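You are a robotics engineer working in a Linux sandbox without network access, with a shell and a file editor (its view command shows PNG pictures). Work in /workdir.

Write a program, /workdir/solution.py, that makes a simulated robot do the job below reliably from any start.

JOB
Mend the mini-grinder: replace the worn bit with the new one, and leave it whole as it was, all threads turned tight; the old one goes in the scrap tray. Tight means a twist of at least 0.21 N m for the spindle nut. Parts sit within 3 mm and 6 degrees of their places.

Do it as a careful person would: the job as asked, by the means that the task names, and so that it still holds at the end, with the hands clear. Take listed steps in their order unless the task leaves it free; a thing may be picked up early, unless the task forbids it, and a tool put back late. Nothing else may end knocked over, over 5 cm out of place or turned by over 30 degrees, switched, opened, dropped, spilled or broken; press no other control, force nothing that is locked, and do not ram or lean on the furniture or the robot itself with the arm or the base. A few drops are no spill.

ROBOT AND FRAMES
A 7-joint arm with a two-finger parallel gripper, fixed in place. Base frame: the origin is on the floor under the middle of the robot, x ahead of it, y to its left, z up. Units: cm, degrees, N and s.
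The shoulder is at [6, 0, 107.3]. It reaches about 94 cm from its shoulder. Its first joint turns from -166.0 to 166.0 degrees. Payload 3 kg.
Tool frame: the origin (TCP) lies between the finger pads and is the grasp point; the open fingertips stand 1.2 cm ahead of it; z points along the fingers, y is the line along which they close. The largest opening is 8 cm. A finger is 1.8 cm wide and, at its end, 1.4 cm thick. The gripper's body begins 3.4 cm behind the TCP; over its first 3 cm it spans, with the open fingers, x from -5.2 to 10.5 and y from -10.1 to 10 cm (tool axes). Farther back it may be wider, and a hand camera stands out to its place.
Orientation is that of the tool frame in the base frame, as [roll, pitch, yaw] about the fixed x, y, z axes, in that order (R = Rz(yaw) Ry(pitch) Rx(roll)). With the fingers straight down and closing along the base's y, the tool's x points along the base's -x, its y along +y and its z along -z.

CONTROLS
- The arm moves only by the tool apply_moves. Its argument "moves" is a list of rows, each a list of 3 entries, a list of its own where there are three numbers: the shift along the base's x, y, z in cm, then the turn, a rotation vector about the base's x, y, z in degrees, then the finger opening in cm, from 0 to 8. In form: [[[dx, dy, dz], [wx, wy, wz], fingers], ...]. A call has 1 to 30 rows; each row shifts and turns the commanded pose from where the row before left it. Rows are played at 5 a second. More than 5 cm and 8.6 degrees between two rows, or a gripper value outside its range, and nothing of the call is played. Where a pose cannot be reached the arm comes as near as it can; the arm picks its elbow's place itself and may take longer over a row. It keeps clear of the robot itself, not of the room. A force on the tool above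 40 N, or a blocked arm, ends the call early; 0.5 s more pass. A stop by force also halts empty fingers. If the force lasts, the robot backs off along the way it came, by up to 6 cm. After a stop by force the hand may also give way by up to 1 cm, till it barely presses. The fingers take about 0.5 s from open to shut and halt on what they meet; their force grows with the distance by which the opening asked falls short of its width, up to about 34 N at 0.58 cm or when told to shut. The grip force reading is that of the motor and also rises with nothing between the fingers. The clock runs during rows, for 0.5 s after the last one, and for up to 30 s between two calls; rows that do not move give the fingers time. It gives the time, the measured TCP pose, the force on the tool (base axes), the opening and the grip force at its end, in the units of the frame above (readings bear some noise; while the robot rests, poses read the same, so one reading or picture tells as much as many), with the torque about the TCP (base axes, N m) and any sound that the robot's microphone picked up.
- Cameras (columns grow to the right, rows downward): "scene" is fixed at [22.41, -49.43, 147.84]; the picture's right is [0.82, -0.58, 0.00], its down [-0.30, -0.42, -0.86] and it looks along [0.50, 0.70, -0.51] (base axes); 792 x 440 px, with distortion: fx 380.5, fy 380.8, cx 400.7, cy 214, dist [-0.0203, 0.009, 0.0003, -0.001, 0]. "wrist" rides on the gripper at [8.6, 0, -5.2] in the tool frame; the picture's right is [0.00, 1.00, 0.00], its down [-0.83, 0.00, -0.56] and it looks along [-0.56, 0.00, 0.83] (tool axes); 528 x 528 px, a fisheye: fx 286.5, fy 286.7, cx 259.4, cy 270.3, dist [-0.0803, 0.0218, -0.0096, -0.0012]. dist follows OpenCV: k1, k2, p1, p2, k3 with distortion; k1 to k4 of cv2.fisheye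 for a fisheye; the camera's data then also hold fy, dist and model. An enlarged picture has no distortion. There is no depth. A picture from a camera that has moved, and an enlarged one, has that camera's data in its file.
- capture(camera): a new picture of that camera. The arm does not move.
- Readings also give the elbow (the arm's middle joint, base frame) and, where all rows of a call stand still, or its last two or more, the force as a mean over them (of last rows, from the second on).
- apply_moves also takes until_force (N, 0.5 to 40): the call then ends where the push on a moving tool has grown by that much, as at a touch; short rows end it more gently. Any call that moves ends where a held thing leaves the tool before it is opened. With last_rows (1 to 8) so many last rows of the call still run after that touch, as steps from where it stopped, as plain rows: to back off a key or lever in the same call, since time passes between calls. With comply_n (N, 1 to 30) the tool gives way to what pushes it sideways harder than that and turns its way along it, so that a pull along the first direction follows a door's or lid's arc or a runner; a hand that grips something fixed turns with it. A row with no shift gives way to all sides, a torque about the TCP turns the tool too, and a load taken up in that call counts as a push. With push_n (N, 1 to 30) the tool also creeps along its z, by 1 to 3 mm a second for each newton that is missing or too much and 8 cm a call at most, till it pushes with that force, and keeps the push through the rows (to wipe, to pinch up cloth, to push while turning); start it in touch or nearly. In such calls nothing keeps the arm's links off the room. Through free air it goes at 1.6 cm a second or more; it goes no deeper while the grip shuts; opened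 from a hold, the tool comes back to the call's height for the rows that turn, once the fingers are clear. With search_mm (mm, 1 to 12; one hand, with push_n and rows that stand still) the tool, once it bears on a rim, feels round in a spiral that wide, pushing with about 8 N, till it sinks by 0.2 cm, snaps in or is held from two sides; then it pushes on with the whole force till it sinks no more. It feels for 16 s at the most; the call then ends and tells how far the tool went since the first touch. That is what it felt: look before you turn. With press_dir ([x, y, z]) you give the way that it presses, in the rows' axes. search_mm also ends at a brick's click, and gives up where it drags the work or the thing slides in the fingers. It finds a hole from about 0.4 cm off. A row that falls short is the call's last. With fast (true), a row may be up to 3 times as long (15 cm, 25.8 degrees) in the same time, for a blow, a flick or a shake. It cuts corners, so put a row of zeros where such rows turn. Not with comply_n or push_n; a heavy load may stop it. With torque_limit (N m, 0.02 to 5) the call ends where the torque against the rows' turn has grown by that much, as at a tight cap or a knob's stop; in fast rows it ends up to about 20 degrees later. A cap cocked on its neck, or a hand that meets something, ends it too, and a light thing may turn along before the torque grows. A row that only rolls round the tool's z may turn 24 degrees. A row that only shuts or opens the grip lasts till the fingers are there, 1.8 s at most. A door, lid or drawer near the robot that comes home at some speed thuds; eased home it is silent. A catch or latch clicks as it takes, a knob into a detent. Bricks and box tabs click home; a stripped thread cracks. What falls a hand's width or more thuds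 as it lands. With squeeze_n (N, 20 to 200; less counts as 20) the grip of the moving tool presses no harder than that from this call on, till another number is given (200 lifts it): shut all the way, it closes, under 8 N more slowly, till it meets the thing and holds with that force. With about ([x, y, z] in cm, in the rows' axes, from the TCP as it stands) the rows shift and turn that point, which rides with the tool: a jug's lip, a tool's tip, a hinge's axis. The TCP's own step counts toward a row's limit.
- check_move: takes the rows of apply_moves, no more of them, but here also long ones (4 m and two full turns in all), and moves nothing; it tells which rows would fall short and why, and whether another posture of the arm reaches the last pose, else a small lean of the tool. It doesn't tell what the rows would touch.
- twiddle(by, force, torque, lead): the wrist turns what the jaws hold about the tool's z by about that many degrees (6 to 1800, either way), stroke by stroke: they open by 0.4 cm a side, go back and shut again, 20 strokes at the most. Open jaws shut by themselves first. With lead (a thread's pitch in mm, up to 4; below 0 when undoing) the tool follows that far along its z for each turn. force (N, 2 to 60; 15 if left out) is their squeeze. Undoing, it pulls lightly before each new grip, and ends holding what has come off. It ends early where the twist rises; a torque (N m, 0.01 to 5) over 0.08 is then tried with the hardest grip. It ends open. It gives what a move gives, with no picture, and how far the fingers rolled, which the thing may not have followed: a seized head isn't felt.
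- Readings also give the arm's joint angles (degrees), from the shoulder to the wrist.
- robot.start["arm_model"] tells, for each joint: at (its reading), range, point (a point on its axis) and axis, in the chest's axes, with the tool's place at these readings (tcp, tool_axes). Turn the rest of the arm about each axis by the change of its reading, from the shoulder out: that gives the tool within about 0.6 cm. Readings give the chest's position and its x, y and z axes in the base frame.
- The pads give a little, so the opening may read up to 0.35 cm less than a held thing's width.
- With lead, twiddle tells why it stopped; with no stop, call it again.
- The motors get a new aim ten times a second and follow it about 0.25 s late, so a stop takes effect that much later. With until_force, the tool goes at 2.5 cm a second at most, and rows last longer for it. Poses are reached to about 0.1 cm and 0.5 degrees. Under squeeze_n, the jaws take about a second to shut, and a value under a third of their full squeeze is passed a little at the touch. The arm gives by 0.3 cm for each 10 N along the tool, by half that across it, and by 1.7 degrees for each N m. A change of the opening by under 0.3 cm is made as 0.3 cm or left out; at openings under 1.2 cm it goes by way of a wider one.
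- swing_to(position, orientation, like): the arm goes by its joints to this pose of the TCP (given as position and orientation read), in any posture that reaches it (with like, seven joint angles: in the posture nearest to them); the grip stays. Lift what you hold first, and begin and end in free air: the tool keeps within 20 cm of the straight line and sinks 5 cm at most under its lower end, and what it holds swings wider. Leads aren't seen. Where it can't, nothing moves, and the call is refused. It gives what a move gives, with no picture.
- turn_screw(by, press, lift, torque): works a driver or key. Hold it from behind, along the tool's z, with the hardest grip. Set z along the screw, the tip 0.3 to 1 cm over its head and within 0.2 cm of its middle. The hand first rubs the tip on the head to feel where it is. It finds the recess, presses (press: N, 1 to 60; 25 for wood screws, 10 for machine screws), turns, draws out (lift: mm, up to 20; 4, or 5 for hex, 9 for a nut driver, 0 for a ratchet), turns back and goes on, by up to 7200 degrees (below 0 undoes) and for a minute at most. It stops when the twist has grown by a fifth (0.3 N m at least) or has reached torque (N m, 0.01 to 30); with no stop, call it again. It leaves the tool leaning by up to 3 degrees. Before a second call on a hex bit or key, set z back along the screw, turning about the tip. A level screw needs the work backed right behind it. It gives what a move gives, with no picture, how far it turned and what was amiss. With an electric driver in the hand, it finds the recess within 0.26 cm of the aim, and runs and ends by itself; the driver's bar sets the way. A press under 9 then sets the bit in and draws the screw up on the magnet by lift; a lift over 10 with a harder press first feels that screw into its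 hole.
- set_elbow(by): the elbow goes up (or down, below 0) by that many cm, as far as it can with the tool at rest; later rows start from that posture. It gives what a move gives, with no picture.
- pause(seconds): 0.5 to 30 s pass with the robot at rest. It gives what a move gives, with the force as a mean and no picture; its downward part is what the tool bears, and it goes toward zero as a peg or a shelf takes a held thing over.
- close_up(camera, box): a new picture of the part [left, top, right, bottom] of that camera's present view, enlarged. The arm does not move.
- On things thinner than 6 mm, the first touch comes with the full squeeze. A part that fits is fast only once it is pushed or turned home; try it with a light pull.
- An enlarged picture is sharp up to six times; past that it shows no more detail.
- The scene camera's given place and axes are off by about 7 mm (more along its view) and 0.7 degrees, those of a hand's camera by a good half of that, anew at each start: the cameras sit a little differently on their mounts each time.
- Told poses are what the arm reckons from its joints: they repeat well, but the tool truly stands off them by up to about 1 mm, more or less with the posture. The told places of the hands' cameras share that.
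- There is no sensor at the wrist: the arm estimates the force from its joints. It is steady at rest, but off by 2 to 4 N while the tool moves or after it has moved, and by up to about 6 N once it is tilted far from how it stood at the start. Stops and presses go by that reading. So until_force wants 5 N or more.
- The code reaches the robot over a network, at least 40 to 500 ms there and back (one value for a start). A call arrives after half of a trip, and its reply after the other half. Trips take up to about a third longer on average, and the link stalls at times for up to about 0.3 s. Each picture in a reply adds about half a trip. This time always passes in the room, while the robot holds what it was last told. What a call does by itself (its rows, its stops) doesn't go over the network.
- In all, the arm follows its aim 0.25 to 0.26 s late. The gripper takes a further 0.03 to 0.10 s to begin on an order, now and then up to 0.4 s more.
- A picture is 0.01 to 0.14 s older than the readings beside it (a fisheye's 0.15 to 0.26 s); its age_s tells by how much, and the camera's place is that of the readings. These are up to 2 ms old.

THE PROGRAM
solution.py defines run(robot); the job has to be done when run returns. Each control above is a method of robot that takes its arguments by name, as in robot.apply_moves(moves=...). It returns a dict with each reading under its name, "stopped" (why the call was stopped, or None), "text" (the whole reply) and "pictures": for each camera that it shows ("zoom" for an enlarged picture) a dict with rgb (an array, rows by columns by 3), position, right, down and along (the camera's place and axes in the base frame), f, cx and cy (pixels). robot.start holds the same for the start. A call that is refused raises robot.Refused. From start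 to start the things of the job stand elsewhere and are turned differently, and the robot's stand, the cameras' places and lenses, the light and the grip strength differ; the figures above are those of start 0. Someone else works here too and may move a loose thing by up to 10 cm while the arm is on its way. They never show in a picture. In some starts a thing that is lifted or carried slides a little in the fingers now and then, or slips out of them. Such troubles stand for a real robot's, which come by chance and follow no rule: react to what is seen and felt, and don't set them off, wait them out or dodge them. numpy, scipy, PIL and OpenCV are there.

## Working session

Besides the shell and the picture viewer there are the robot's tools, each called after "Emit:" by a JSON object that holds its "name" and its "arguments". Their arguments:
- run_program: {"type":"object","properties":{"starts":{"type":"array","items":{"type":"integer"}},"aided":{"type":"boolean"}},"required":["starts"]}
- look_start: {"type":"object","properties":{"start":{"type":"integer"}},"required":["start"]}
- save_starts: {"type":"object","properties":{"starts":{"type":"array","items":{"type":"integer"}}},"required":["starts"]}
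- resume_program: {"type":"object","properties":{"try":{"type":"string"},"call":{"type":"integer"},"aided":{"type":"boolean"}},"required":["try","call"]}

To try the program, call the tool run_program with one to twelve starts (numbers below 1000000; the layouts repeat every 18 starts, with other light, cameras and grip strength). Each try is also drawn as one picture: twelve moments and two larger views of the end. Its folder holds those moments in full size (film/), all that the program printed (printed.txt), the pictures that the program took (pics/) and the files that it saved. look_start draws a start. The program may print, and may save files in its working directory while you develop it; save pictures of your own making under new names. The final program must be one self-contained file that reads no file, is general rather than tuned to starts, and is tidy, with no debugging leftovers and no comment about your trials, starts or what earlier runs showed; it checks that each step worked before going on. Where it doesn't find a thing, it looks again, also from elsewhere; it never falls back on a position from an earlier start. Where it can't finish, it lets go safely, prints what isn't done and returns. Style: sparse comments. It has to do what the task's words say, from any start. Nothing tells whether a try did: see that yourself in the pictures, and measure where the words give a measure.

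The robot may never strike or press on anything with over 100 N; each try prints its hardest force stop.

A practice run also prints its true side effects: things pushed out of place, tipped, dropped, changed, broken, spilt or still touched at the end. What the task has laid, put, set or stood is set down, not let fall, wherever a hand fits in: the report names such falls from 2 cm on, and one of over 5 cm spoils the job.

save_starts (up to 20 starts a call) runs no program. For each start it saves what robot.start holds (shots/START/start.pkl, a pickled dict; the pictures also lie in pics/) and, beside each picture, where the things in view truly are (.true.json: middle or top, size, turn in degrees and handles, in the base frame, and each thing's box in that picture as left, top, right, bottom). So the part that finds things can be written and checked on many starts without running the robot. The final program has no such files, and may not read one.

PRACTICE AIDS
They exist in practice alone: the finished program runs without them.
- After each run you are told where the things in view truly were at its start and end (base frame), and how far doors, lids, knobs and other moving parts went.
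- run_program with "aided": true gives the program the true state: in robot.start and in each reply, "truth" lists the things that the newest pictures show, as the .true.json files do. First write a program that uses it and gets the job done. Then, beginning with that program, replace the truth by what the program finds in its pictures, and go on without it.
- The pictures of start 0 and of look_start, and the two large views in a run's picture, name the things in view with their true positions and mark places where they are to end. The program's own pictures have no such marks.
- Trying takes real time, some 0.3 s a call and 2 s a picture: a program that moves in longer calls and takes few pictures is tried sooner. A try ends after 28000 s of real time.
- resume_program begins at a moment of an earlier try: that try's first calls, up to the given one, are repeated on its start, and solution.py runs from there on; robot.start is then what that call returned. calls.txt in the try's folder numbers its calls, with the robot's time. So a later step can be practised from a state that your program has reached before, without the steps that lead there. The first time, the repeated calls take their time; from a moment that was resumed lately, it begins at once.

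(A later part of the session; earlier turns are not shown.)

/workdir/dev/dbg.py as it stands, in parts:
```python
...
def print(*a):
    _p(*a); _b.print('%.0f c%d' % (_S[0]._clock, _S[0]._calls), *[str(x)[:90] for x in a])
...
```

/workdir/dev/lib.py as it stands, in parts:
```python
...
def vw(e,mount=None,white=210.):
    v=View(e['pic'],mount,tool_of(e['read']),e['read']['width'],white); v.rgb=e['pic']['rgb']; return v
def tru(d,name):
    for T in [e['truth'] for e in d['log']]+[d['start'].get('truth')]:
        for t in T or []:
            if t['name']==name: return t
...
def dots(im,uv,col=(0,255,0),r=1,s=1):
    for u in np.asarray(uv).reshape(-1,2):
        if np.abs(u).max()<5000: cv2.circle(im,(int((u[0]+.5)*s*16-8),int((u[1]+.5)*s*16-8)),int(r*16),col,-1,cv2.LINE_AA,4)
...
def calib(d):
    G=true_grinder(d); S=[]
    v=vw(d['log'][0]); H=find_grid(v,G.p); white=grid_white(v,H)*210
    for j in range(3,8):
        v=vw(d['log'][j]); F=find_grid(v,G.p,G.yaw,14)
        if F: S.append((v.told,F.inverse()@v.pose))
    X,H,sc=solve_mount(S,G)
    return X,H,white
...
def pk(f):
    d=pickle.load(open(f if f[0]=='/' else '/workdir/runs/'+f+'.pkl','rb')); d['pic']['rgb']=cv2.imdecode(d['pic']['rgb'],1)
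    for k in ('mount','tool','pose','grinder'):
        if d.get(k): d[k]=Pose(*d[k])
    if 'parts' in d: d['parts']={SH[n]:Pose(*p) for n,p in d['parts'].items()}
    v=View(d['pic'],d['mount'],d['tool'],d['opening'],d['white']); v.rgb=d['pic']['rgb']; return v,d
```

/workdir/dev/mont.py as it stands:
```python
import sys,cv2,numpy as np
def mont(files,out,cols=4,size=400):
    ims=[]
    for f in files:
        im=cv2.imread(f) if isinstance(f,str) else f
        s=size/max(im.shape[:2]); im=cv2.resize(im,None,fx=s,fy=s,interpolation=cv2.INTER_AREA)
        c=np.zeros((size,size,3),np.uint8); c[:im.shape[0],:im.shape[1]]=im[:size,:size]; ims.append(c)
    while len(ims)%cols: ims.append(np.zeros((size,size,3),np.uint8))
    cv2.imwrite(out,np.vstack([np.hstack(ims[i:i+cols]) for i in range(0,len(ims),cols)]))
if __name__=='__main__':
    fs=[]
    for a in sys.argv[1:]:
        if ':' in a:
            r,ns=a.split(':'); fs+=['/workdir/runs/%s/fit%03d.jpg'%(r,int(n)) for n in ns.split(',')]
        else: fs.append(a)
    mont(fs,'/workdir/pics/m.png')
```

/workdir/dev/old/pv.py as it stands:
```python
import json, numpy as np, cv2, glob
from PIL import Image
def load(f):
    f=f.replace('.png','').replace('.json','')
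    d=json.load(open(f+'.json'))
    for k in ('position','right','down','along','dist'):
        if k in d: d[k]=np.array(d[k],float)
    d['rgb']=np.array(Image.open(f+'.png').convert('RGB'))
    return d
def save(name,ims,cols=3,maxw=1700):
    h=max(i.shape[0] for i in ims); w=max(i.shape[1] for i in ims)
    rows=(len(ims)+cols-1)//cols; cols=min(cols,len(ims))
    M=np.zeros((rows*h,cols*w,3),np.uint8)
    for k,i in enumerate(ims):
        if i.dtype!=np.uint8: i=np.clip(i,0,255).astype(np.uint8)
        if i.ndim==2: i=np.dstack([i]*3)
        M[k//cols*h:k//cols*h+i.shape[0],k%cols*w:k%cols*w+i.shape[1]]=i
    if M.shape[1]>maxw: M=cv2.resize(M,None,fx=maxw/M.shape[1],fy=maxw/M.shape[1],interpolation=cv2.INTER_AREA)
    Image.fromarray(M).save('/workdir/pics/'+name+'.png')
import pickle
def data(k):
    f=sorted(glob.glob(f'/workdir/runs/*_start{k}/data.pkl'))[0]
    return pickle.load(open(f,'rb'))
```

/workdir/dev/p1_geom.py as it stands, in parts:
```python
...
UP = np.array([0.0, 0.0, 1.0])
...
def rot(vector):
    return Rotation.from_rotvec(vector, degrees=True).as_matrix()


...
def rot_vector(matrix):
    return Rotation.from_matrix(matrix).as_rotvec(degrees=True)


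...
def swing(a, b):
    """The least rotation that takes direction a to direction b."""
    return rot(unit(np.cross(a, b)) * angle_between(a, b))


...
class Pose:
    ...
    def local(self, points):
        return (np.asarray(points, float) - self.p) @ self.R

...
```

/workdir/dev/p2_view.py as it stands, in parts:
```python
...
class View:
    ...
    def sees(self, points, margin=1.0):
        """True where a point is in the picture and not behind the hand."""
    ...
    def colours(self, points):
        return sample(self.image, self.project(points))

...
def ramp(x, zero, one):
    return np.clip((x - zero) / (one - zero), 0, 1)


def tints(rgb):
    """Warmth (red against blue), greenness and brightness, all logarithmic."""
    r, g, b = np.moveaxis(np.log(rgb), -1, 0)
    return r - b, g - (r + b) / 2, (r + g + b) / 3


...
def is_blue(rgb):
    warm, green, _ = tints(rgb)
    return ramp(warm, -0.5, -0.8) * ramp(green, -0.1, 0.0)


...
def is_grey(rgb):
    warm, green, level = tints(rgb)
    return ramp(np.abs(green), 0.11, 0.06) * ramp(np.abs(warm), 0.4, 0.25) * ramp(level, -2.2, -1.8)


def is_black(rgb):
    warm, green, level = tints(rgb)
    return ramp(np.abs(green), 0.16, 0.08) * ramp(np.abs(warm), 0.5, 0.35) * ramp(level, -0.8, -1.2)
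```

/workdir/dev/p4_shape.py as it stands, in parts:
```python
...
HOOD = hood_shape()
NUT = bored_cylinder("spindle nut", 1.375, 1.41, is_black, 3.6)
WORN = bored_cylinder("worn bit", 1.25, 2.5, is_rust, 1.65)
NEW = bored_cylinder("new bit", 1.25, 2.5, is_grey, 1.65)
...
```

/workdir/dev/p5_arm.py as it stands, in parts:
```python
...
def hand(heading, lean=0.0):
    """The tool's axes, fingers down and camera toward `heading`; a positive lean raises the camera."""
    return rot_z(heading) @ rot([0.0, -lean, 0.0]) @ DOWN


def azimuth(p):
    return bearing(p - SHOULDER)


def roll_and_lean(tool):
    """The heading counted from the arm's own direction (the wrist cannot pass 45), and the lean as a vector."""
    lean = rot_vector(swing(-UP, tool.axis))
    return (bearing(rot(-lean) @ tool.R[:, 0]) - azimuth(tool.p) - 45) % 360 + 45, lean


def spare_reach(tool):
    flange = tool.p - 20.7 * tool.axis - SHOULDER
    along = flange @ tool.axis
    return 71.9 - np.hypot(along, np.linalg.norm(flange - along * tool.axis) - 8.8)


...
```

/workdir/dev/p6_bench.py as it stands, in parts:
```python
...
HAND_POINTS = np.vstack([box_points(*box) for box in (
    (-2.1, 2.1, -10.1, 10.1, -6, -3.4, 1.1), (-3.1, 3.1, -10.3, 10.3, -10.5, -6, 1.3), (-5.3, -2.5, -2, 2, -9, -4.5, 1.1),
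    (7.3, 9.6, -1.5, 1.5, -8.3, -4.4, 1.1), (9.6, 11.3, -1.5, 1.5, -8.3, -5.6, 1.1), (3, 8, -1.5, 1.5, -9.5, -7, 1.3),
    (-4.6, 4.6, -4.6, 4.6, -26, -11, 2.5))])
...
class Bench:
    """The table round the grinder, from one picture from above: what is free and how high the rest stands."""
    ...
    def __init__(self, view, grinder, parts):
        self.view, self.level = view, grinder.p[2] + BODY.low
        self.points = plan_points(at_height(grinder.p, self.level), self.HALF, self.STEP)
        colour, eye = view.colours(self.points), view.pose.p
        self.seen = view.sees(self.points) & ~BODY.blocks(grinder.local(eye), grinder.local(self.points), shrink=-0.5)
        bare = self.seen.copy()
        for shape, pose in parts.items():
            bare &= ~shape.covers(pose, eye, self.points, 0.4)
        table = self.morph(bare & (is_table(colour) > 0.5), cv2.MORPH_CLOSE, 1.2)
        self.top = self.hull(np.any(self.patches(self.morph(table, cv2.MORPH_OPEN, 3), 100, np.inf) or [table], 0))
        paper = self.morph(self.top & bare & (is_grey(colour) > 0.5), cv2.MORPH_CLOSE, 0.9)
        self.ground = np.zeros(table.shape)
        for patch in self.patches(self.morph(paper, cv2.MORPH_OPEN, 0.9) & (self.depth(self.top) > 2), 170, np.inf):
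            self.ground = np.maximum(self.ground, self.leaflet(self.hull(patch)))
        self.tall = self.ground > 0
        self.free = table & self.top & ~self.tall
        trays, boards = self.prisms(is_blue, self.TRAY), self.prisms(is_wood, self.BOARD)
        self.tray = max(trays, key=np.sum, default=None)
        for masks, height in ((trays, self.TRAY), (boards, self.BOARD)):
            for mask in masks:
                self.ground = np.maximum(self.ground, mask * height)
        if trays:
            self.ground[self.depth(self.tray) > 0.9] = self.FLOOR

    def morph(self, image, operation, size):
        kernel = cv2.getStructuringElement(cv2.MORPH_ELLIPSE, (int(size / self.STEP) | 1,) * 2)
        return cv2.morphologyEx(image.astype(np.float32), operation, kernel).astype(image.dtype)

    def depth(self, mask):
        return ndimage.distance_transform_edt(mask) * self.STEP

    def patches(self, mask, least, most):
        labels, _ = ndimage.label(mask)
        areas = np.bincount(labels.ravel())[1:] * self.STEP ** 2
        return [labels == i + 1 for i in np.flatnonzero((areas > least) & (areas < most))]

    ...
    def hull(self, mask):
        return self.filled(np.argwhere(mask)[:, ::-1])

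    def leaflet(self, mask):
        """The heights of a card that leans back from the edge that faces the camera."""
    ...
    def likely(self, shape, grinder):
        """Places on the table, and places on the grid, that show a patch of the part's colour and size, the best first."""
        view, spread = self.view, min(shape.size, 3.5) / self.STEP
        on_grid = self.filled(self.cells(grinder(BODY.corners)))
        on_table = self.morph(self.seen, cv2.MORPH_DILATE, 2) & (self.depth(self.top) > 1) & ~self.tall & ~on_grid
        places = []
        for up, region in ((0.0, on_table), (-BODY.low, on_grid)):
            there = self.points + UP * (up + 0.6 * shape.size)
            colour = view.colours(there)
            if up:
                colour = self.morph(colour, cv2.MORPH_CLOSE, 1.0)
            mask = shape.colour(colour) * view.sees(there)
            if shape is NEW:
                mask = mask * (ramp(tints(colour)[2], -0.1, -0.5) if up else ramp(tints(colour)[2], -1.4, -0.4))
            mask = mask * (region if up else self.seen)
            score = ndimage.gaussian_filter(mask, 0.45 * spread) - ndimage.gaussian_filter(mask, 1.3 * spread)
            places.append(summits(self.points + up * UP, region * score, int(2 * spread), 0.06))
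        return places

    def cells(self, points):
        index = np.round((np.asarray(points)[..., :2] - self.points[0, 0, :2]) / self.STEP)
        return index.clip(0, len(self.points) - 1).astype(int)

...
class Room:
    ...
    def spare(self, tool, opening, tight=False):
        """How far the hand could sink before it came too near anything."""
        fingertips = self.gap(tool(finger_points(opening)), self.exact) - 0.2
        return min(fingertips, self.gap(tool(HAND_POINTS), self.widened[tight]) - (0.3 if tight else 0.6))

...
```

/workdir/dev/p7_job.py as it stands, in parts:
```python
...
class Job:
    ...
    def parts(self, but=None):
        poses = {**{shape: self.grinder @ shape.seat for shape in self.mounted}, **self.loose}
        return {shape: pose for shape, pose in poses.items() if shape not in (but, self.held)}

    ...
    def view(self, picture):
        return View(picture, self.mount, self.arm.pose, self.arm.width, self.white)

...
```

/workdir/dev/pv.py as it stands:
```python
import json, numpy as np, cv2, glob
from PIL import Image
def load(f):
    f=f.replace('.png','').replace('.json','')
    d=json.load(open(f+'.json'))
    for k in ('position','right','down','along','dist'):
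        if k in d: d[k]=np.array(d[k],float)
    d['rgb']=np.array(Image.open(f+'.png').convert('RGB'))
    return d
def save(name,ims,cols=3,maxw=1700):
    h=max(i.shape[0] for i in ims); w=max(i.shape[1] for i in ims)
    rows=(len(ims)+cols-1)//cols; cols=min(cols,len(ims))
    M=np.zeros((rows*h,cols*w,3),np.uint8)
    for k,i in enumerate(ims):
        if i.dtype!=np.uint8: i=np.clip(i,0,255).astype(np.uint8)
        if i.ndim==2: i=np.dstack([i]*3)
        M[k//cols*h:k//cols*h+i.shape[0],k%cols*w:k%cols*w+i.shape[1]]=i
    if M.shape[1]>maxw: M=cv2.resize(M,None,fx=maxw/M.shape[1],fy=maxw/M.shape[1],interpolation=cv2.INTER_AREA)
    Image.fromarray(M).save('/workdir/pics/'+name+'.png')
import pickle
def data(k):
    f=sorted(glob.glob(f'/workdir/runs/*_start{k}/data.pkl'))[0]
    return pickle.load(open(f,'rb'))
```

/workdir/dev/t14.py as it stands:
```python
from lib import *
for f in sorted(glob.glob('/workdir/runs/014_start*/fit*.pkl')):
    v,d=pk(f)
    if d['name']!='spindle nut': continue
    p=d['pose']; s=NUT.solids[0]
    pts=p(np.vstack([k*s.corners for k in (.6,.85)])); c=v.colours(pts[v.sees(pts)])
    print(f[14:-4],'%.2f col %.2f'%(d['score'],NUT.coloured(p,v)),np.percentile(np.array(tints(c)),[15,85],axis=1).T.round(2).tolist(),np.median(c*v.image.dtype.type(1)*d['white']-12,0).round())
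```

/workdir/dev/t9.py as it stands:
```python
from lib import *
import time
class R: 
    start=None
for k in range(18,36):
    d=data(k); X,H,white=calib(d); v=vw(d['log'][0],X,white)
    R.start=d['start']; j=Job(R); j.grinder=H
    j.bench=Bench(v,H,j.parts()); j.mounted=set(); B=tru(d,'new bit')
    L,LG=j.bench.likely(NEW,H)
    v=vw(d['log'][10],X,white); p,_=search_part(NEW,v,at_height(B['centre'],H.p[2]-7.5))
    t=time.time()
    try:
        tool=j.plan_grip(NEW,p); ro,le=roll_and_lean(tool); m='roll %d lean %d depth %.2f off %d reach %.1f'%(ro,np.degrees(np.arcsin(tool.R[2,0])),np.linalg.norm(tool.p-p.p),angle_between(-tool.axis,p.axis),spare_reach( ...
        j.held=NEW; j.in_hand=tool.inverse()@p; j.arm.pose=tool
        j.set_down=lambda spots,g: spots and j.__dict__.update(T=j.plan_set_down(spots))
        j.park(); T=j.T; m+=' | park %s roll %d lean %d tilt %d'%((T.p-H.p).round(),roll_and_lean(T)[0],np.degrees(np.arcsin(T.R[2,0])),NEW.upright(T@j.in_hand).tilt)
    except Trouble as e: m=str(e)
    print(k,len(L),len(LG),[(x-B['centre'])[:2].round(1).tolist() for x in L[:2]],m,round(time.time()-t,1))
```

View /workdir/pics/m.png

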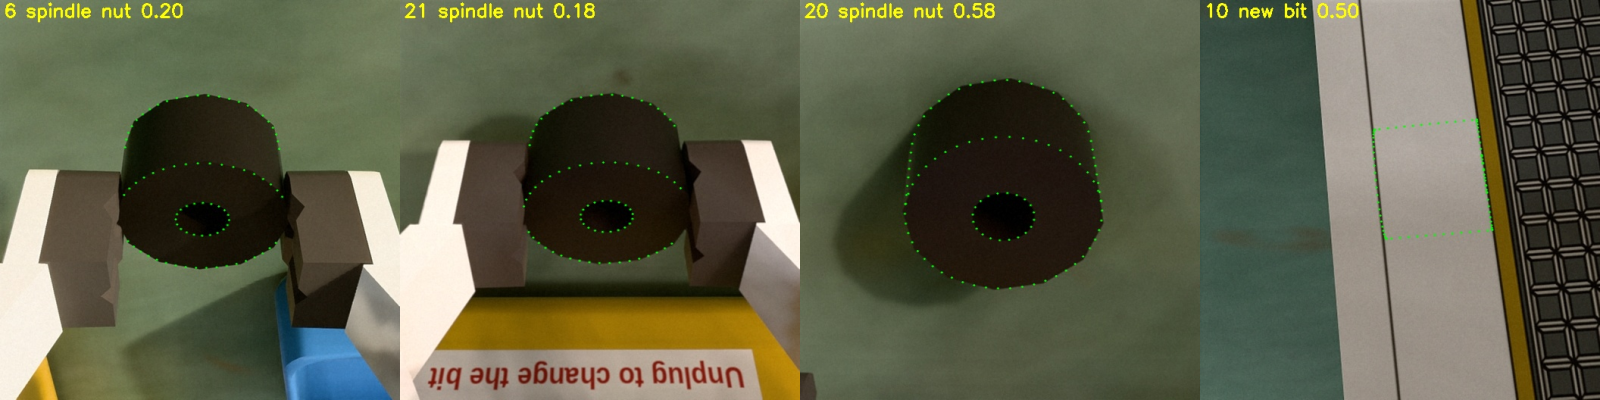

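```bash
cd /workdir/dev; python3 - <<'E'
s=open('p2_view.py').read()
old=s[s.index("    return ramp(np.abs(green), 0.16, 0.08)"):]
s=s.replace(old,"    return ramp(level + 3 * np.maximum(np.abs(green) - 0.04, 0), -1.0, -1.3) * ramp(np.abs(warm), 1.0, 0.7)\n\n\n")
open('p2_view.py','w').write(s)
E
python3 t14.py | cut -c1-34 | tr '\n' ';'; cat >> lib.py <<'E'
def bench_im(b,cands=(),G=None):
    im=np.clip(b.view.colours(b.points)*210,0,255); im[~b.seen]*=.45
    im=cv2.resize(im.astype(np.uint8),None,fx=2,fy=2)
    for m,c in ((b.top,(255,255,0)),(b.tall,(255,0,0)),((b.ground>0)&~b.tall,(255,0,255))):
        cs,_=cv2.findContours(cv2.resize(m.astype(np.uint8),None,fx=2,fy=2,interpolation=0),cv2.RETR_LIST,cv2.CHAIN_APPROX_NONE); cv2.drawContours(im,cs,-1,c,1)
    for i,p in enumerate(cands):
        u=b.cells(p)*2; cv2.putText(im,str(i),(int(u[0]+5),int(u[1]-5)),0,.6,(255,128,0),2); dots(im,u,(255,128,0),2)
    return im
def looks(run): return sorted(glob.glob('/workdir/runs/%s/look*.pkl'%run))
E
cat > t15.py <<'E'
from lib import *
import sys
ims=[]
for run,n in (('014_start3',101),('014_start4',101),('014_start2',101)):
    f=min(looks(run),key=lambda f:abs(int(f[-7:-4])-n)); v,d=pk(f); print(f)
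    b=Bench(v,d['grinder'],d['parts']); L,LG=b.likely(NEW,d['grinder']); ims+=[v.rgb,bench_im(b,L[:5])]
save('a',ims[0::2]+ims[1::2],3)
E
python3 t15.py
```

```text
014_start0/fit004 0.93 col 0.97 [[;014_start0/fit005 0.79 col 1.00 [[;014_start0/fit006 0.20 col 1.00 [[;014_start0/fit007 0.20 col 1.00 [[;014_start0/fit008 0.19 col 0.98 [[;014_start0/fit009 0.18 col 0.99 [[;014_start0/fit010 0.19 col 1.00 [[;014_start0/fit011 0.17 col 1.00 [[;014_start2/fit004 0.84 col 1.00 [[;014_start2/fit005 0.82 col 1.00 [[;014_start2/fit006 0.60 col 1.00 [[;014_start2/fit015 0.59 col 1.00 [[;014_start2/fit016 0.57 col 1.00 [[;014_start2/fit017 0.92 col 1.00 [[;014_start2/fit018 0.90 col 1.00 [[;014_start2/fit019 0.92 col 1.00 [[;014_start2/fit020 0.85 col 1.00 [[;014_start2/fit021 0.87 col 1.00 [[;014_start3/fit004 0.93 col 1.00 [[;014_start3/fit005 0.92 col 1.00 [[;014_start3/fit006 0.78 col 1.00 [[;014_start4/fit004 0.92 col 1.00 [[;014_start4/fit005 0.75 col 1.00 [[;014_start4/fit006 0.32 col 1.00 [[;014_start4/fit020 0.58 col 1.00 [[;014_start4/fit021 0.18 col 1.00 [[;014_start4/fit022 0.77 col 1.00 [[;014_start4/fit023 0.98 col 1.00 [[;014_start4/fit024 0.94 col 1.00 [[;014_start4/fit025 0.97 col 1.00 [[;014_start4/fit026 0.94 col 1.00 [[;/workdir/runs/014_start3/look102.pkl
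/workdir/runs/014_start4/look102.pkl
/workdir/runs/014_start2/look103.pkl
```

View /workdir/pics/a.png

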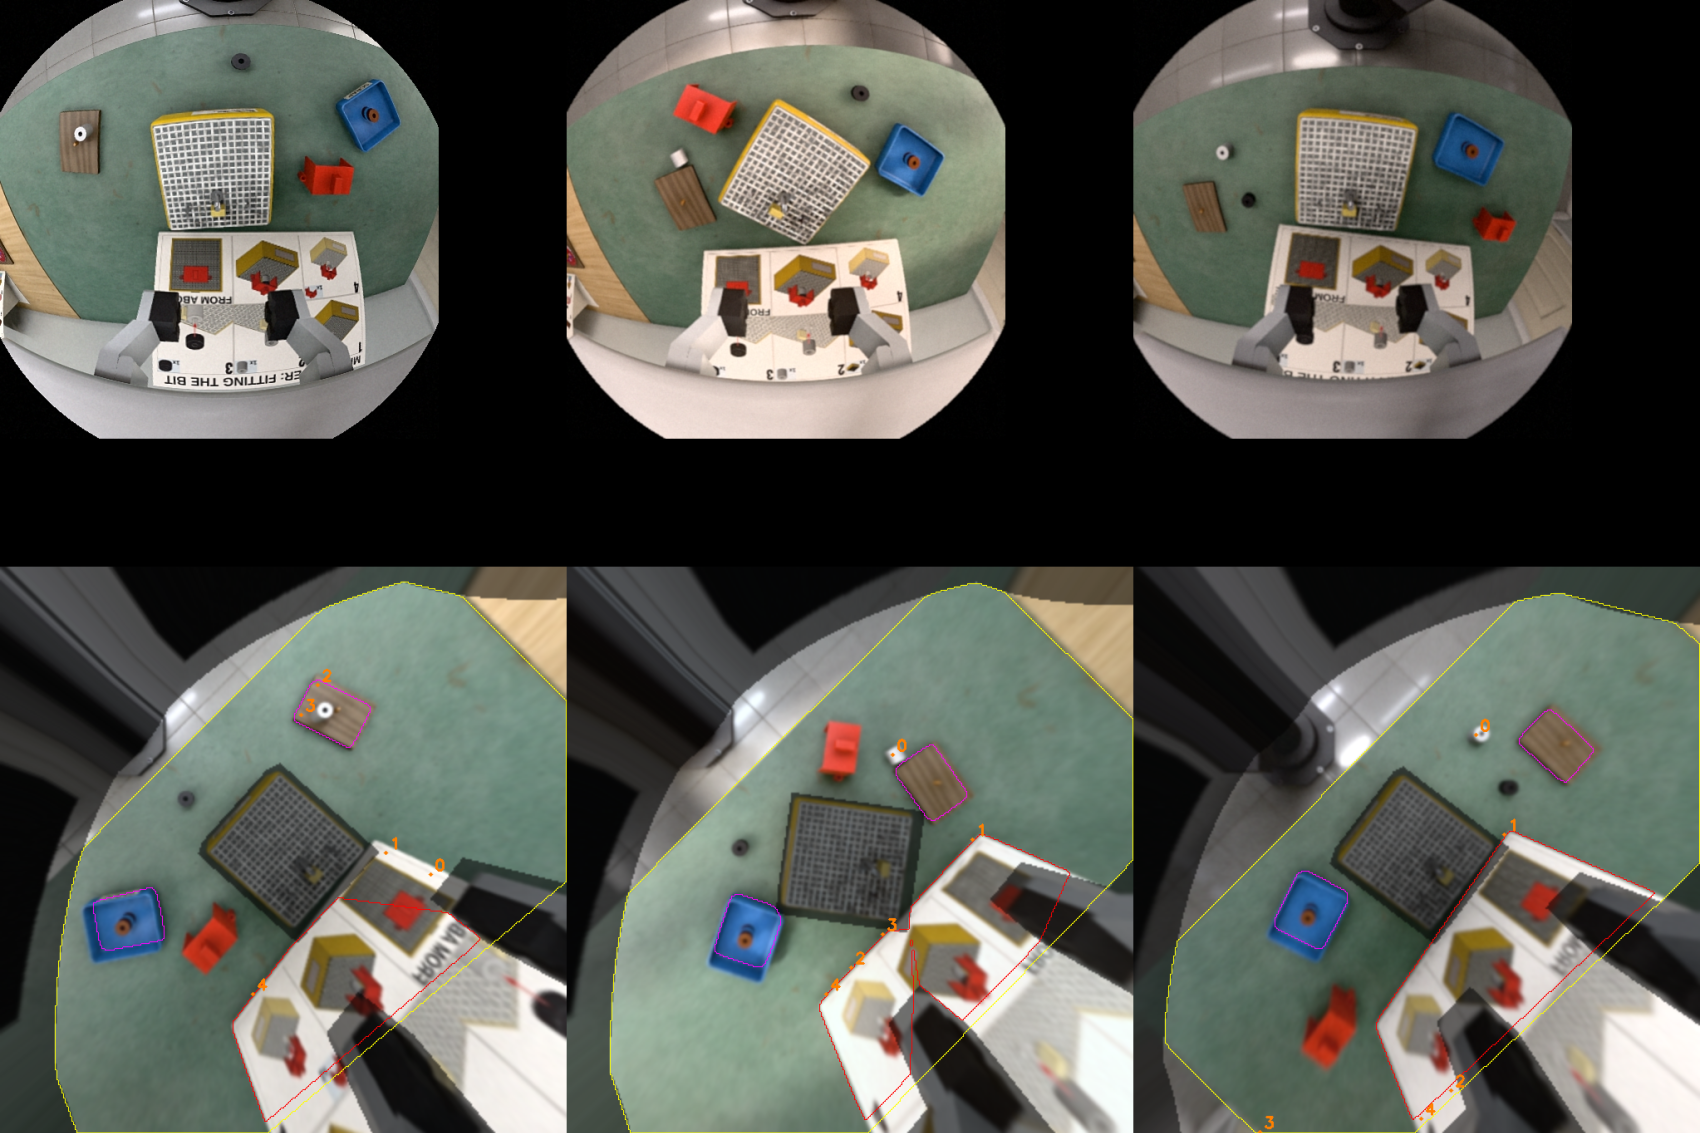

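```bash
cd /workdir/dev; python3 - <<'E'
s=open('p6_bench.py').read()
old=s[s.index("        paper = self.morph(self.top"):s.index("        self.tall = ")]
new='''        other = self.top & bare & ~table & (is_blue(colour) < 0.5)
        paper = [patch for patch in self.patches(self.morph(other, cv2.MORPH_OPEN, 1.5) & (self.depth(self.top) > 2), 45, np.inf)
                 if is_white(colour[patch]).mean() > 0.3]
        self.ground = self.leaflet(self.hull(np.any(paper, 0))) if paper else np.zeros(table.shape)
'''
s=s.replace(old,new)
s=s.replace("on_table = self.morph(self.seen, cv2.MORPH_DILATE, 2) & (self.depth(self.top) > 1) & ~self.tall & ~on_grid",
"open_table = self.seen & self.top & ~self.morph(self.tall, cv2.MORPH_DILATE, 2)\n        on_table = self.morph(open_table, cv2.MORPH_DILATE, 2) & (self.depth(self.top) > 1) & ~on_grid")
s=s.replace("mask = mask * (ramp(tints(colour)[2], -0.1, -0.5) if up else ramp(tints(colour)[2], -1.4, -0.4))\n            mask = mask * (region if up else self.seen)",
"mask = mask * (ramp(tints(colour)[2], -0.1, -0.5) if up else is_white(colour))\n            mask = mask * (region if up else open_table)")
open('p6_bench.py','w').write(s)
s=open('p2_view.py').read()
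s=s.replace("def is_black(rgb):",'''def is_white(rgb):
    warm, _, level = tints(rgb)
    return is_grey(rgb) * ramp(warm, 0.32, 0.18) * ramp(level, -1.4, -0.5)


def is_black(rgb):''')
open('p2_view.py','w').write(s)
E
cat > t15.py <<'E'
from lib import *
ims=[]
def one(tag,v,G,parts,B):
    b=Bench(v,G,parts); L,LG=b.likely(NEW,G); im=bench_im(b,L[:3]); cv2.putText(im,tag,(5,30),0,1,(255,255,255),2); ims.append(im[60:-60,60:-60])
    print(tag,len(L),[round(float(np.linalg.norm((x-B)[:2])),1) for x in L[:3]],int(b.tall.sum()*.09),end=' | ')
for run,n in (('014_start3',101),('014_start4',101)):
    f=min(looks(run),key=lambda f:abs(int(f[-7:-4])-n)); v,d=pk(f)
    one(run[4:],v,d['grinder'],d['parts'],[t for t in d['truth'] if t['name']=='new bit'][0]['centre'])
C={}
for k in range(18,36):
    d=data(k); C[k]=X,H,white=calib(d); v=vw(d['log'][0],X,white)
    one(str(k),v,H,{s:H@s.seat for s in (HOOD,NUT,WORN)},tru(d,'new bit')['centre'])
pickle.dump({k:((X.p,X.R),(H.p,H.R),w) for k,(X,H,w) in C.items()},open('calib.pkl','wb'))
save('a',ims,5)
E
python3 t15.py
```

```text
start3 25 [51.2, 55.6, 70.0] 2013 | start4 22 [0.2, 43.9, 62.8] 1028 | 18 19 [1.1, 76.7, 77.4] 846 | 19 13 [0.8, 76.9, 77.5] 730 | 20 14 [0.6, 81.5, 79.6] 1020 | 21 18 [57.1, 68.8, 61.3] 2452 | 22 25 [0.2, 54.5, 48.4] 821 | 23 22 [0.8, 65.4, 57.6] 1312 | 24 12 [1.1, 34.1, 35.8] 599 | 25 26 [1.9, 49.5, 81.9] 966 | 26 20 [0.7, 73.9, 73.9] 1236 | 27 23 [2.0, 82.9, 84.1] 921 | 28 20 [0.9, 60.2, 76.2] 1062 | 29 19 [0.4, 49.0, 64.2] 998 | 30 22 [0.7, 74.7, 75.6] 948 | 31 19 [0.8, 89.3, 90.3] 846 | 32 17 [0.5, 37.0, 34.5] 1081 | 33 22 [1.6, 49.5, 49.0] 926 | 34 15 [0.7, 81.3, 42.0] 924 | 35 18 [1.4, 34.7, 53.7] 870 | 
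```

View /workdir/pics/a.png

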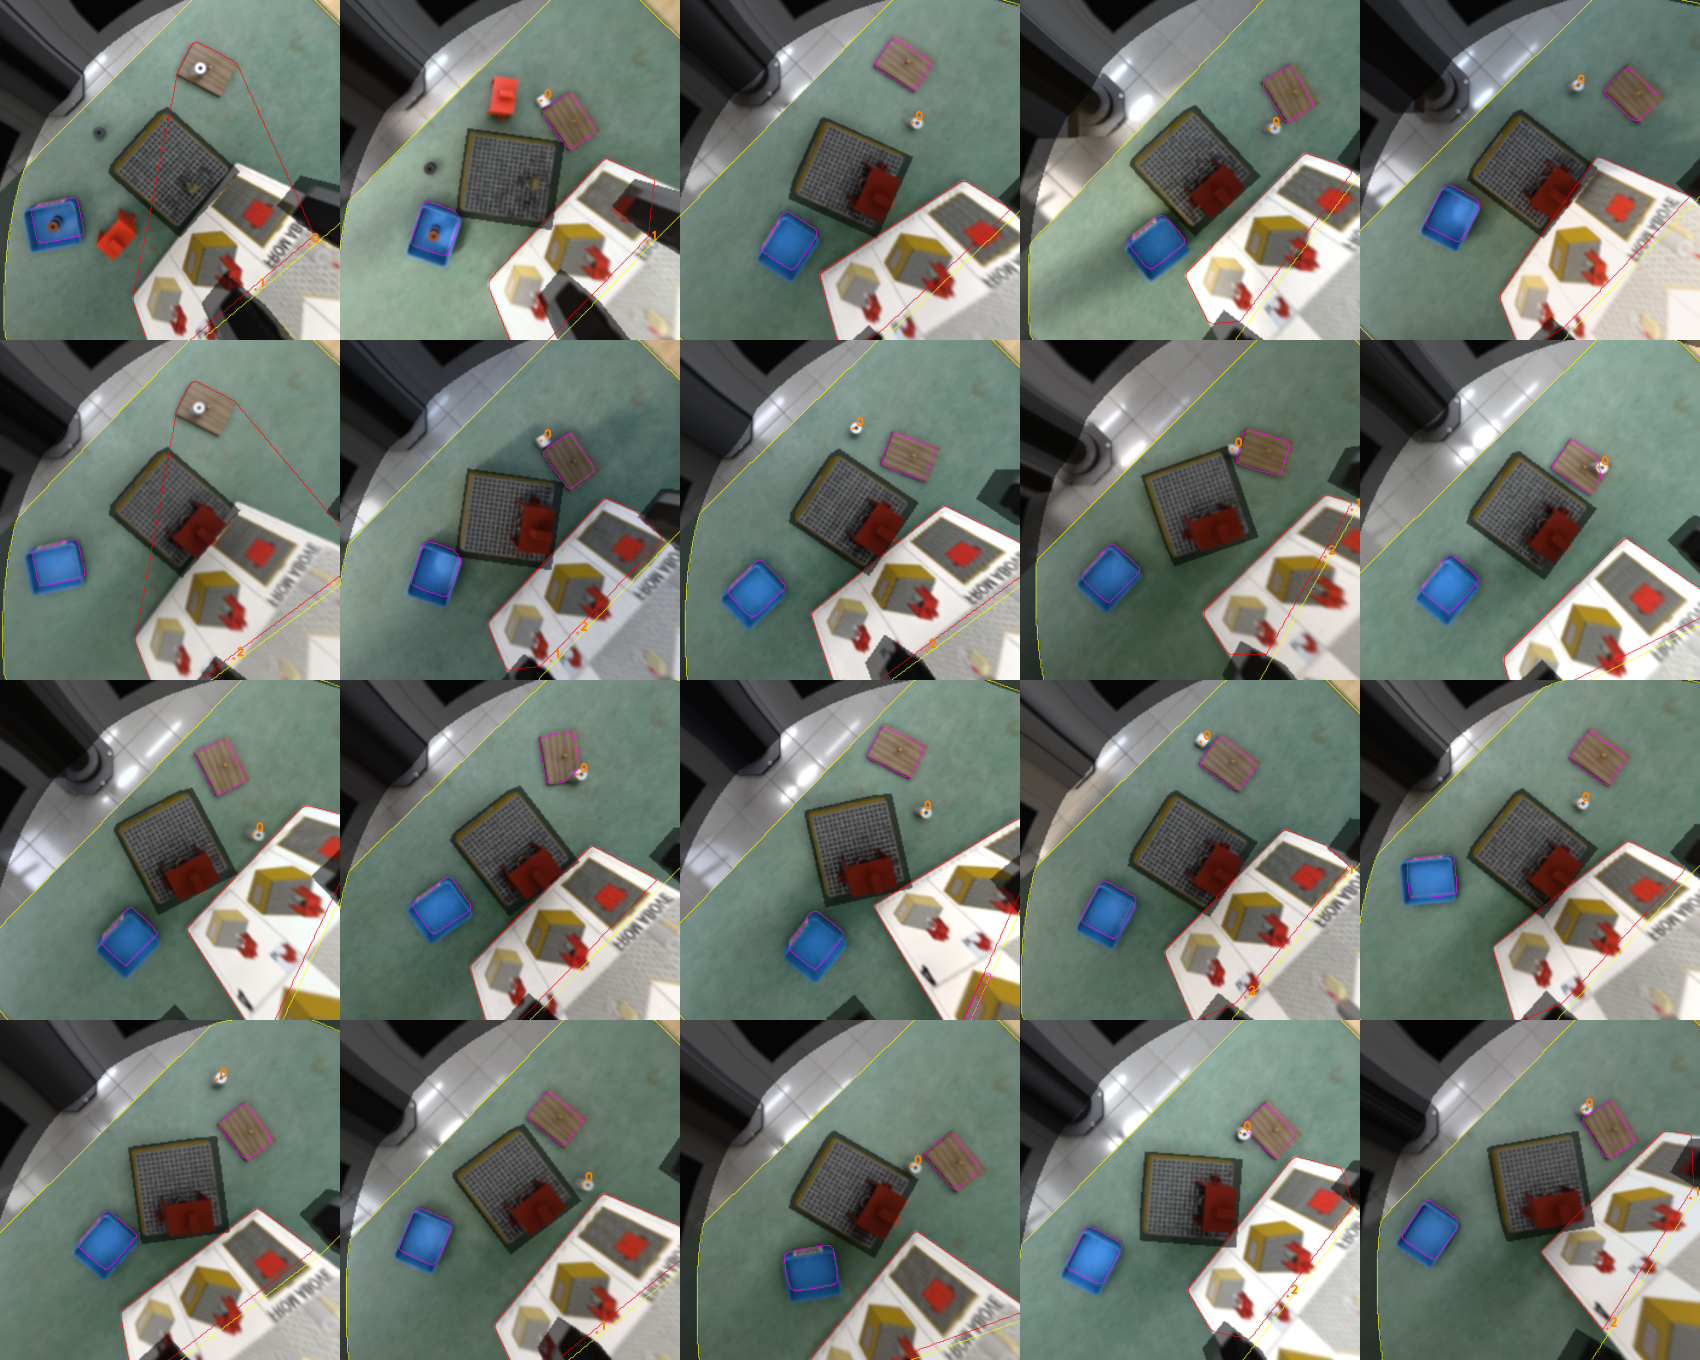

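```bash
cd /workdir/dev; python3 - <<'E'
s=open('p6_bench.py').read()
old=s[s.index("        other = self.top & bare"):s.index("        self.tall = ")]
new='''        other = (bare & ~table & (is_blue(colour) < 0.5) | ~view.sees(self.points)) & (self.depth(self.top) > 2)
        white = bare & (is_grey(colour) > 0.5)
        paper = [patch & bare for patch in self.patches(self.morph(other, cv2.MORPH_OPEN, 1.5), 200, np.inf)
                 if white[patch].sum() * self.STEP ** 2 > 130]
        self.ground = self.leaflet(self.hull(np.any(paper, 0))) if paper else np.zeros(table.shape)
'''
s=s.replace(old,new)
s=s.replace("open_table = self.seen & self.top & ~self.morph(self.tall, cv2.MORPH_DILATE, 2)\n",
"open_table = self.seen & self.top & (self.depth(~self.tall) > np.where(self.depth(self.top) > 3, 1, 8))\n")
open('p6_bench.py','w').write(s)
E
cat >> lib.py <<'E'
def calib(d,k=None,_c=calib):
    if k is None: return _c(d)
    X,H,w=pickle.load(open('/workdir/dev/calib.pkl','rb'))[k]; return Pose(*X),Pose(*H),w
E
sed -i 's/C\[k\]=X,H,white=calib(d)/X,H,white=calib(d,k)/; /pickle.dump/d' t15.py; sed -i 's/calib(d)/calib(d,k)/' t9.py; python3 t15.py; cat t10.py
```

```text
start3 17 [0.7, 6.0, 27.3] 1071 | start4 14 [0.2, 60.0, 22.1] 1079 | 18 13 [1.1, 76.7, 77.4] 854 | 19 9 [0.8, 76.9, 77.5] 733 | 20 7 [0.6, 81.5, 79.6] 1044 | 21 13 [1.7, 6.8, 48.9] 1297 | 22 18 [0.2, 60.9, 43.7] 825 | 23 12 [0.8, 17.4, 10.7] 1311 | 24 4 [1.1, 40.2, 21.6] 603 | 25 12 [1.9, 81.9, 81.3] 1002 | 26 14 [0.7, 73.9, 73.9] 1235 | 27 16 [2.0, 82.9, 84.1] 920 | 28 12 [0.9, 76.2, 76.6] 1061 | 29 9 [0.4, 5.5, 6.5] 1014 | 30 13 [0.7, 74.7, 75.6] 983 | 31 12 [0.8, 89.3, 90.3] 845 | 32 9 [0.5, 58.8, 48.7] 1080 | 33 10 [1.6, 48.7, 34.0] 925 | 34 7 [0.7, 81.3, 10.5] 928 | 35 7 [1.4, 27.9, 24.3] 893 | from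 lib import *
class R: start=None
ims=[]
for k in (26,32,33,28,24,34):
    d=data(k); X,H,white=calib(d); v=vw(d['log'][0],X,white)
    R.start=d['start']; j=Job(R); j.grinder=H
    j.bench=b=Bench(v,H,j.parts()); B=tru(d,'new bit'); j.mounted=set()
    v2=vw(d['log'][10],X,white); p,_=search_part(NEW,v2,at_height(B['centre'],H.p[2]-7.5))
    room=j.room(); res=[]
    for h in range(0,360,10):
        for lean in range(-30,51,5):
            Rr=hand(h,lean); T=Pose(p.p-1.25*Rr[:,2],Rr)
            if spare_reach(T)>.8 and 85<roll_and_lean(T)[0]<368: res.append((round(room.spare(T,4.1),1),h,lean,T))
    res.sort(key=lambda r:(-min(r[0],.1),abs(r[2])))
    print(k,H.local(p.p).round(1),round(H.yaw),[r[:3] for r in res[:5]])
    im=v.colours(b.points)*200; im[...,0]+=np.sqrt((room.exact-b.level).clip(0))*25
    im=cv2.resize(im.clip(0,255).astype(np.uint8),None,fx=3,fy=3)
    P=res[0][3](HAND_POINTS); P=P[P[:,2]<H.p[2]+1]
    dots(im,(P[:,:2]-b.points[0,0,:2])/.3,(255,255,0),1.5,3)
    c=b.cells(p.p)*3; ims.append(im[c[1]-250:c[1]+250,c[0]-250:c[0]+250][::-1])
save('m',ims,3)
```

```bash
cd /workdir/dev; cat > t10.py <<'E'
from lib import *
class R: start=None
ims=[]
for k in (32,33,26):
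    d=data(k); X,H,white=calib(d,k); v=vw(d['log'][0],X,white)
    R.start=d['start']; j=Job(R); j.grinder=H
    j.bench=b=Bench(v,H,j.parts()); B=tru(d,'new bit'); j.mounted=set()
    p=Pose(np.array(B['centre'])+[0,0,.1])
    room=j.room(); res=[]
    for h in range(0,360,6):
        for lean in range(-30,51,5):
          for side in (0,-8,8,-16,16):
            Rr=hand(h,lean)@rot([side,0,0]); T=Pose(p.p-1.25*Rr[:,2],Rr)
            if spare_reach(T)>.5 and 85<roll_and_lean(T)[0]<368: res.append((round(float(room.spare(T,4.1,True)),1),round(float(room.spare(T,4.1)),1),h,lean,side,round(float(spare_reach(T)),1),T))
    res.sort(key=lambda r:(-min(r[0],.1)-.5*min(r[1],.1),abs(r[4])+abs(r[3])*.5))
    print(k,H.local(p.p).round(1),round(H.yaw),round(azimuth(p.p)),[r[:6] for r in res[:4]],[r[:6] for r in res if r[4]==0][:2])
    im=v.colours(b.points)*200; im[...,0]+=np.sqrt((room.exact-b.level).clip(0))*25
    im=cv2.resize(im.clip(0,255).astype(np.uint8),None,fx=3,fy=3)
    P=res[0][-1](HAND_POINTS); P=P[P[:,2]<H.p[2]+1]
    dots(im,(P[:,:2]-b.points[0,0,:2])/.3,(255,255,0),1.5,3)
    c=b.cells(p.p)*3; ims.append(im[c[1]-250:c[1]+250,c[0]-250:c[0]+250][::-1])
save('m',ims,3)
E
python3 t10.py
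```

```text
32 [14.8  9.5 -6.2] -37 26 [(-0.1, -0.1, 12, 15, 16, 1.1), (-0.1, -0.1, 18, 15, 16, 0.7), (-0.2, -0.5, 18, 20, 16, 1.9), (0.3, -1.8, 18, 15, 8, 0.7)] [(-1.0, -3.4, 24, 20, 0, 1.8), (-1.0, -3.4, 30, 20, 0, 1.7)]
33 [12.4  8.6 -6.4] -60 24 [(0.5, 0.1, 288, -25, 0, 1.1), (0.4, 0.4, 288, -30, 0, 0.9), (0.1, 0.1, 114, 20, -8, 3.2), (0.1, 0.1, 120, 20, -8, 2.5)] [(0.5, 0.1, 288, -25, 0, 1.1), (0.4, 0.4, 288, -30, 0, 0.9)]
26 [19.4  6.2 -6.1] -28 32 [(1.1, 1.1, 210, -5, 0, 13.1), (1.1, 0.1, 216, -5, 0, 13.1), (1.1, 1.1, 204, -10, 0, 14.6), (1.0, 0.4, 204, -15, 0, 16.0)] [(1.1, 1.1, 210, -5, 0, 13.1), (1.1, 0.1, 216, -5, 0, 13.1)]
```

View /workdir/pics/m.png

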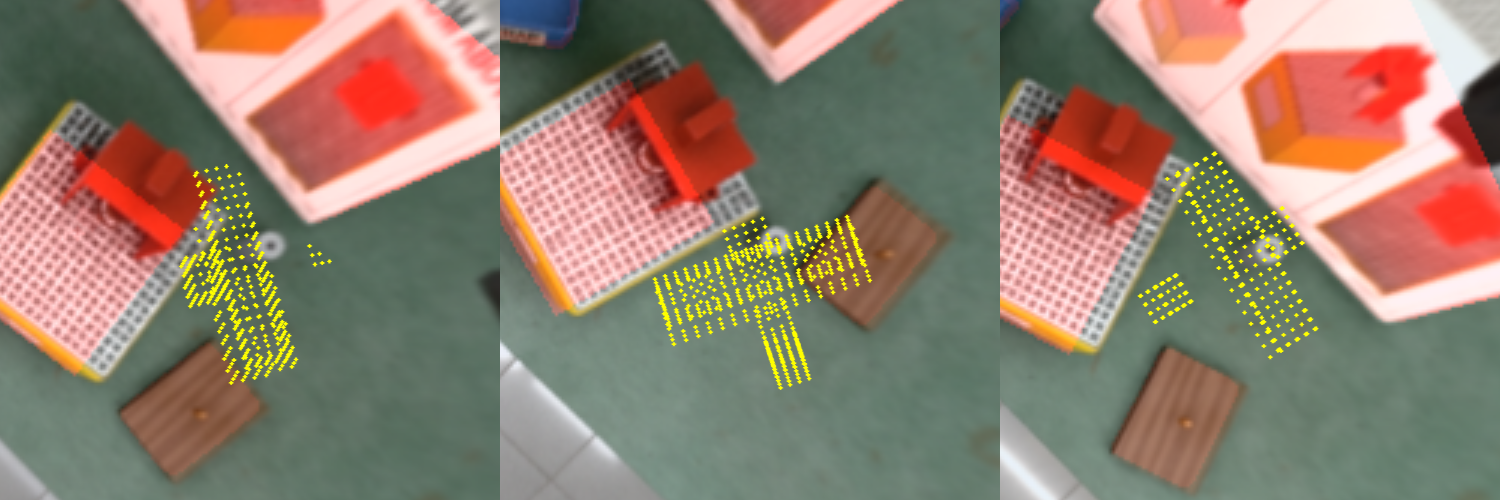

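```bash
cd /workdir/dev; python3 mont.py 014_start4:10,11,12,13,14,19 014_start2:10,14; python3 - <<'E'
from lib import *
for n in (10,12,14,19):
    v,d=pk('014_start4/fit%03d'%n); print([t for t in d['truth'] if t['name']=='new bit'])
for k in (22,24,29,34):
    d=data(k); print(k,tru(d,'new bit'),tru(d,'spares board'))
E
```

```text
[{'name': 'new bit', 'centre': [68.7, 29.0, 74.2], 'size': [2.5, 2.5, 2.5], 'yaw': 148.0, 'tilt': 90, 'foot_top_z': [72.7, 75.7]}]
[{'name': 'new bit', 'centre': [68.6, 29.0, 76.2], 'size': [2.5, 2.5, 2.5], 'yaw': 148.0, 'tilt': 90, 'foot_top_z': [74.7, 77.8]}]
[{'name': 'new bit', 'centre': [71.7, 17.0, 74.2], 'size': [2.5, 2.5, 2.5], 'yaw': -35.0, 'tilt': 0, 'foot_top_z': [73.0, 75.5]}]
[{'name': 'new bit', 'centre': [61.1, 45.9, 82.1], 'size': [2.5, 2.5, 2.5], 'yaw': -36.0, 'tilt': 0, 'foot_top_z': [80.9, 83.4]}]
22 {'name': 'new bit', 'centre': [68.7, 29.0, 74.2], 'size': [2.5, 2.5, 2.5], 'yaw': 148.0, 'tilt': 90, 'foot_top_z': [72.7, 75.7]} {'name': 'spares board', 'centre': [75.9, 33.9, 74.0], 'size': [9.0, 12.0, 2.0], 'yaw': -36.0, 'tilt': 0, 'foot_top_z': [73.0, 75.0]}
24 {'name': 'new bit', 'centre': [62.6, 11.1, 74.2], 'size': [2.5, 2.5, 2.5], 'yaw': 96.0, 'tilt': 90, 'foot_top_z': [72.4, 76.0]} {'name': 'spares board', 'centre': [71.3, 11.6, 74.0], 'size': [9.0, 12.0, 2.0], 'yaw': -74.0, 'tilt': 0, 'foot_top_z': [73.0, 75.0]}
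29 {'name': 'new bit', 'centre': [70.8, 20.4, 74.2], 'size': [2.5, 2.5, 2.5], 'yaw': -55.0, 'tilt': 90, 'foot_top_z': [72.7, 75.7]} {'name': 'spares board', 'centre': [77.8, 25.6, 74.0], 'size': [9.0, 12.0, 2.0], 'yaw': -55.0, 'tilt': 0, 'foot_top_z': [73.0, 75.0]}
34 {'name': 'new bit', 'centre': [72.3, 29.3, 74.6], 'size': [2.5, 2.5, 2.5], 'yaw': -66.0, 'tilt': 25, 'foot_top_z': [72.9, 76.4]} {'name': 'spares board', 'centre': [80.1, 28.5, 74.0], 'size': [9.0, 12.0, 2.0], 'yaw': -45.0, 'tilt': 0, 'foot_top_z': [73.0, 75.0]}
```

View /workdir/pics/m.png

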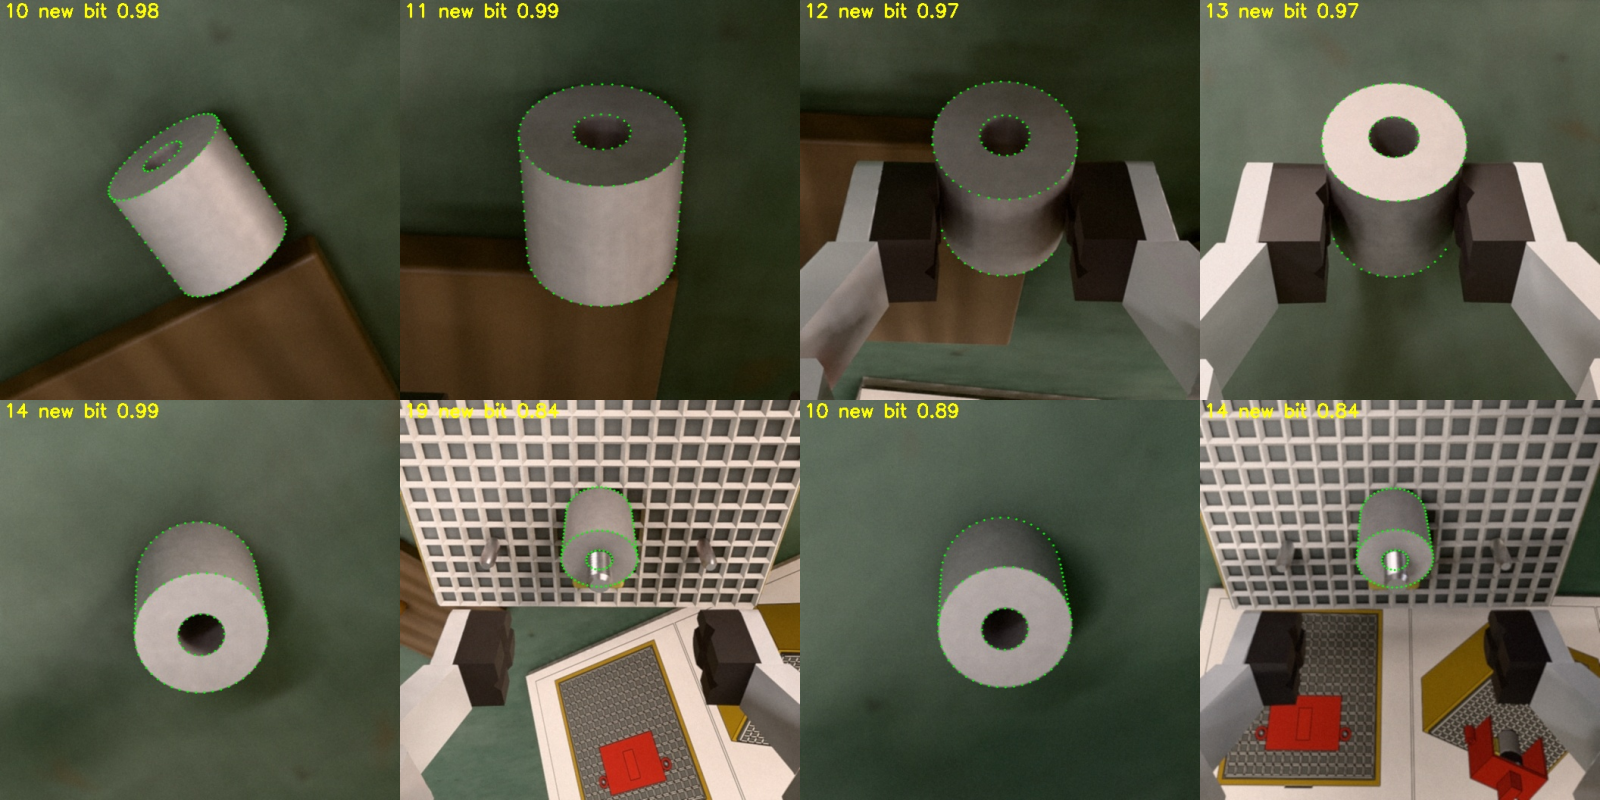

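```bash
cd /workdir/dev; python3 - <<'E'
from lib import *
from scipy.spatial import ConvexHull
# stable rests of the hood
vol=[(np.prod(np.ptp(s.corners,axis=0)),s.corners.mean(0)) for s in HOOD.solids]
com=sum(v*c for v,c in vol)/sum(v for v,c in vol); print(com)
H=ConvexHull(HOOD.corners); seen=[]
from scipy.spatial import Delaunay
for eq in np.unique(H.equations.round(3),axis=0):
    n=eq[:3]; P=HOOD.corners[np.abs(HOOD.corners@n+eq[3])<.02]; R=swing(n,-UP); Q=(P-com)@R.T
    try: h=ConvexHull(Q[:,:2])
    except: continue
    m=-h.equations[:,2].max()
    if m>-0.1: print(n,rot_vector(R).round(),'margin %.2f height %.2f'%(m,-Q[0,2]))
E
```

```text
[0.    0.626 0.812]
[-0.94 -0.34  0.  ] [ 31. -85.   0.] margin 0.04 height 4.64
[-0.936  0.     0.351] [  -0. -111.   -0.] margin 0.18 height 4.12
[-0.47  -0.     0.883] [  -0. -152.   -0.] margin 0.93 height 3.21
[ 0. -1. -0.] [90.  0.  0.] margin 1.62 height 3.16
[-0.    -0.825  0.565] [124.   0.   0.] margin 0.45 height 3.52
[ 0.  0. -1.] [0. 0. 0.] margin 1.90 height 3.24
[-0.  0.  1.] [0. 0. 0.] margin 0.69 height -3.27
[ 0.  1. -0.] [-90.   0.   0.] margin 1.62 height 1.90
[ 0.47  -0.     0.883] [  0. 152.   0.] margin 0.93 height 3.21
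[0.936 0.    0.351] [  0. 111.   0.] margin 0.18 height 4.12
[ 0.94 -0.34 -0.  ] [31. 85.  0.] margin 0.04 height 4.64
```

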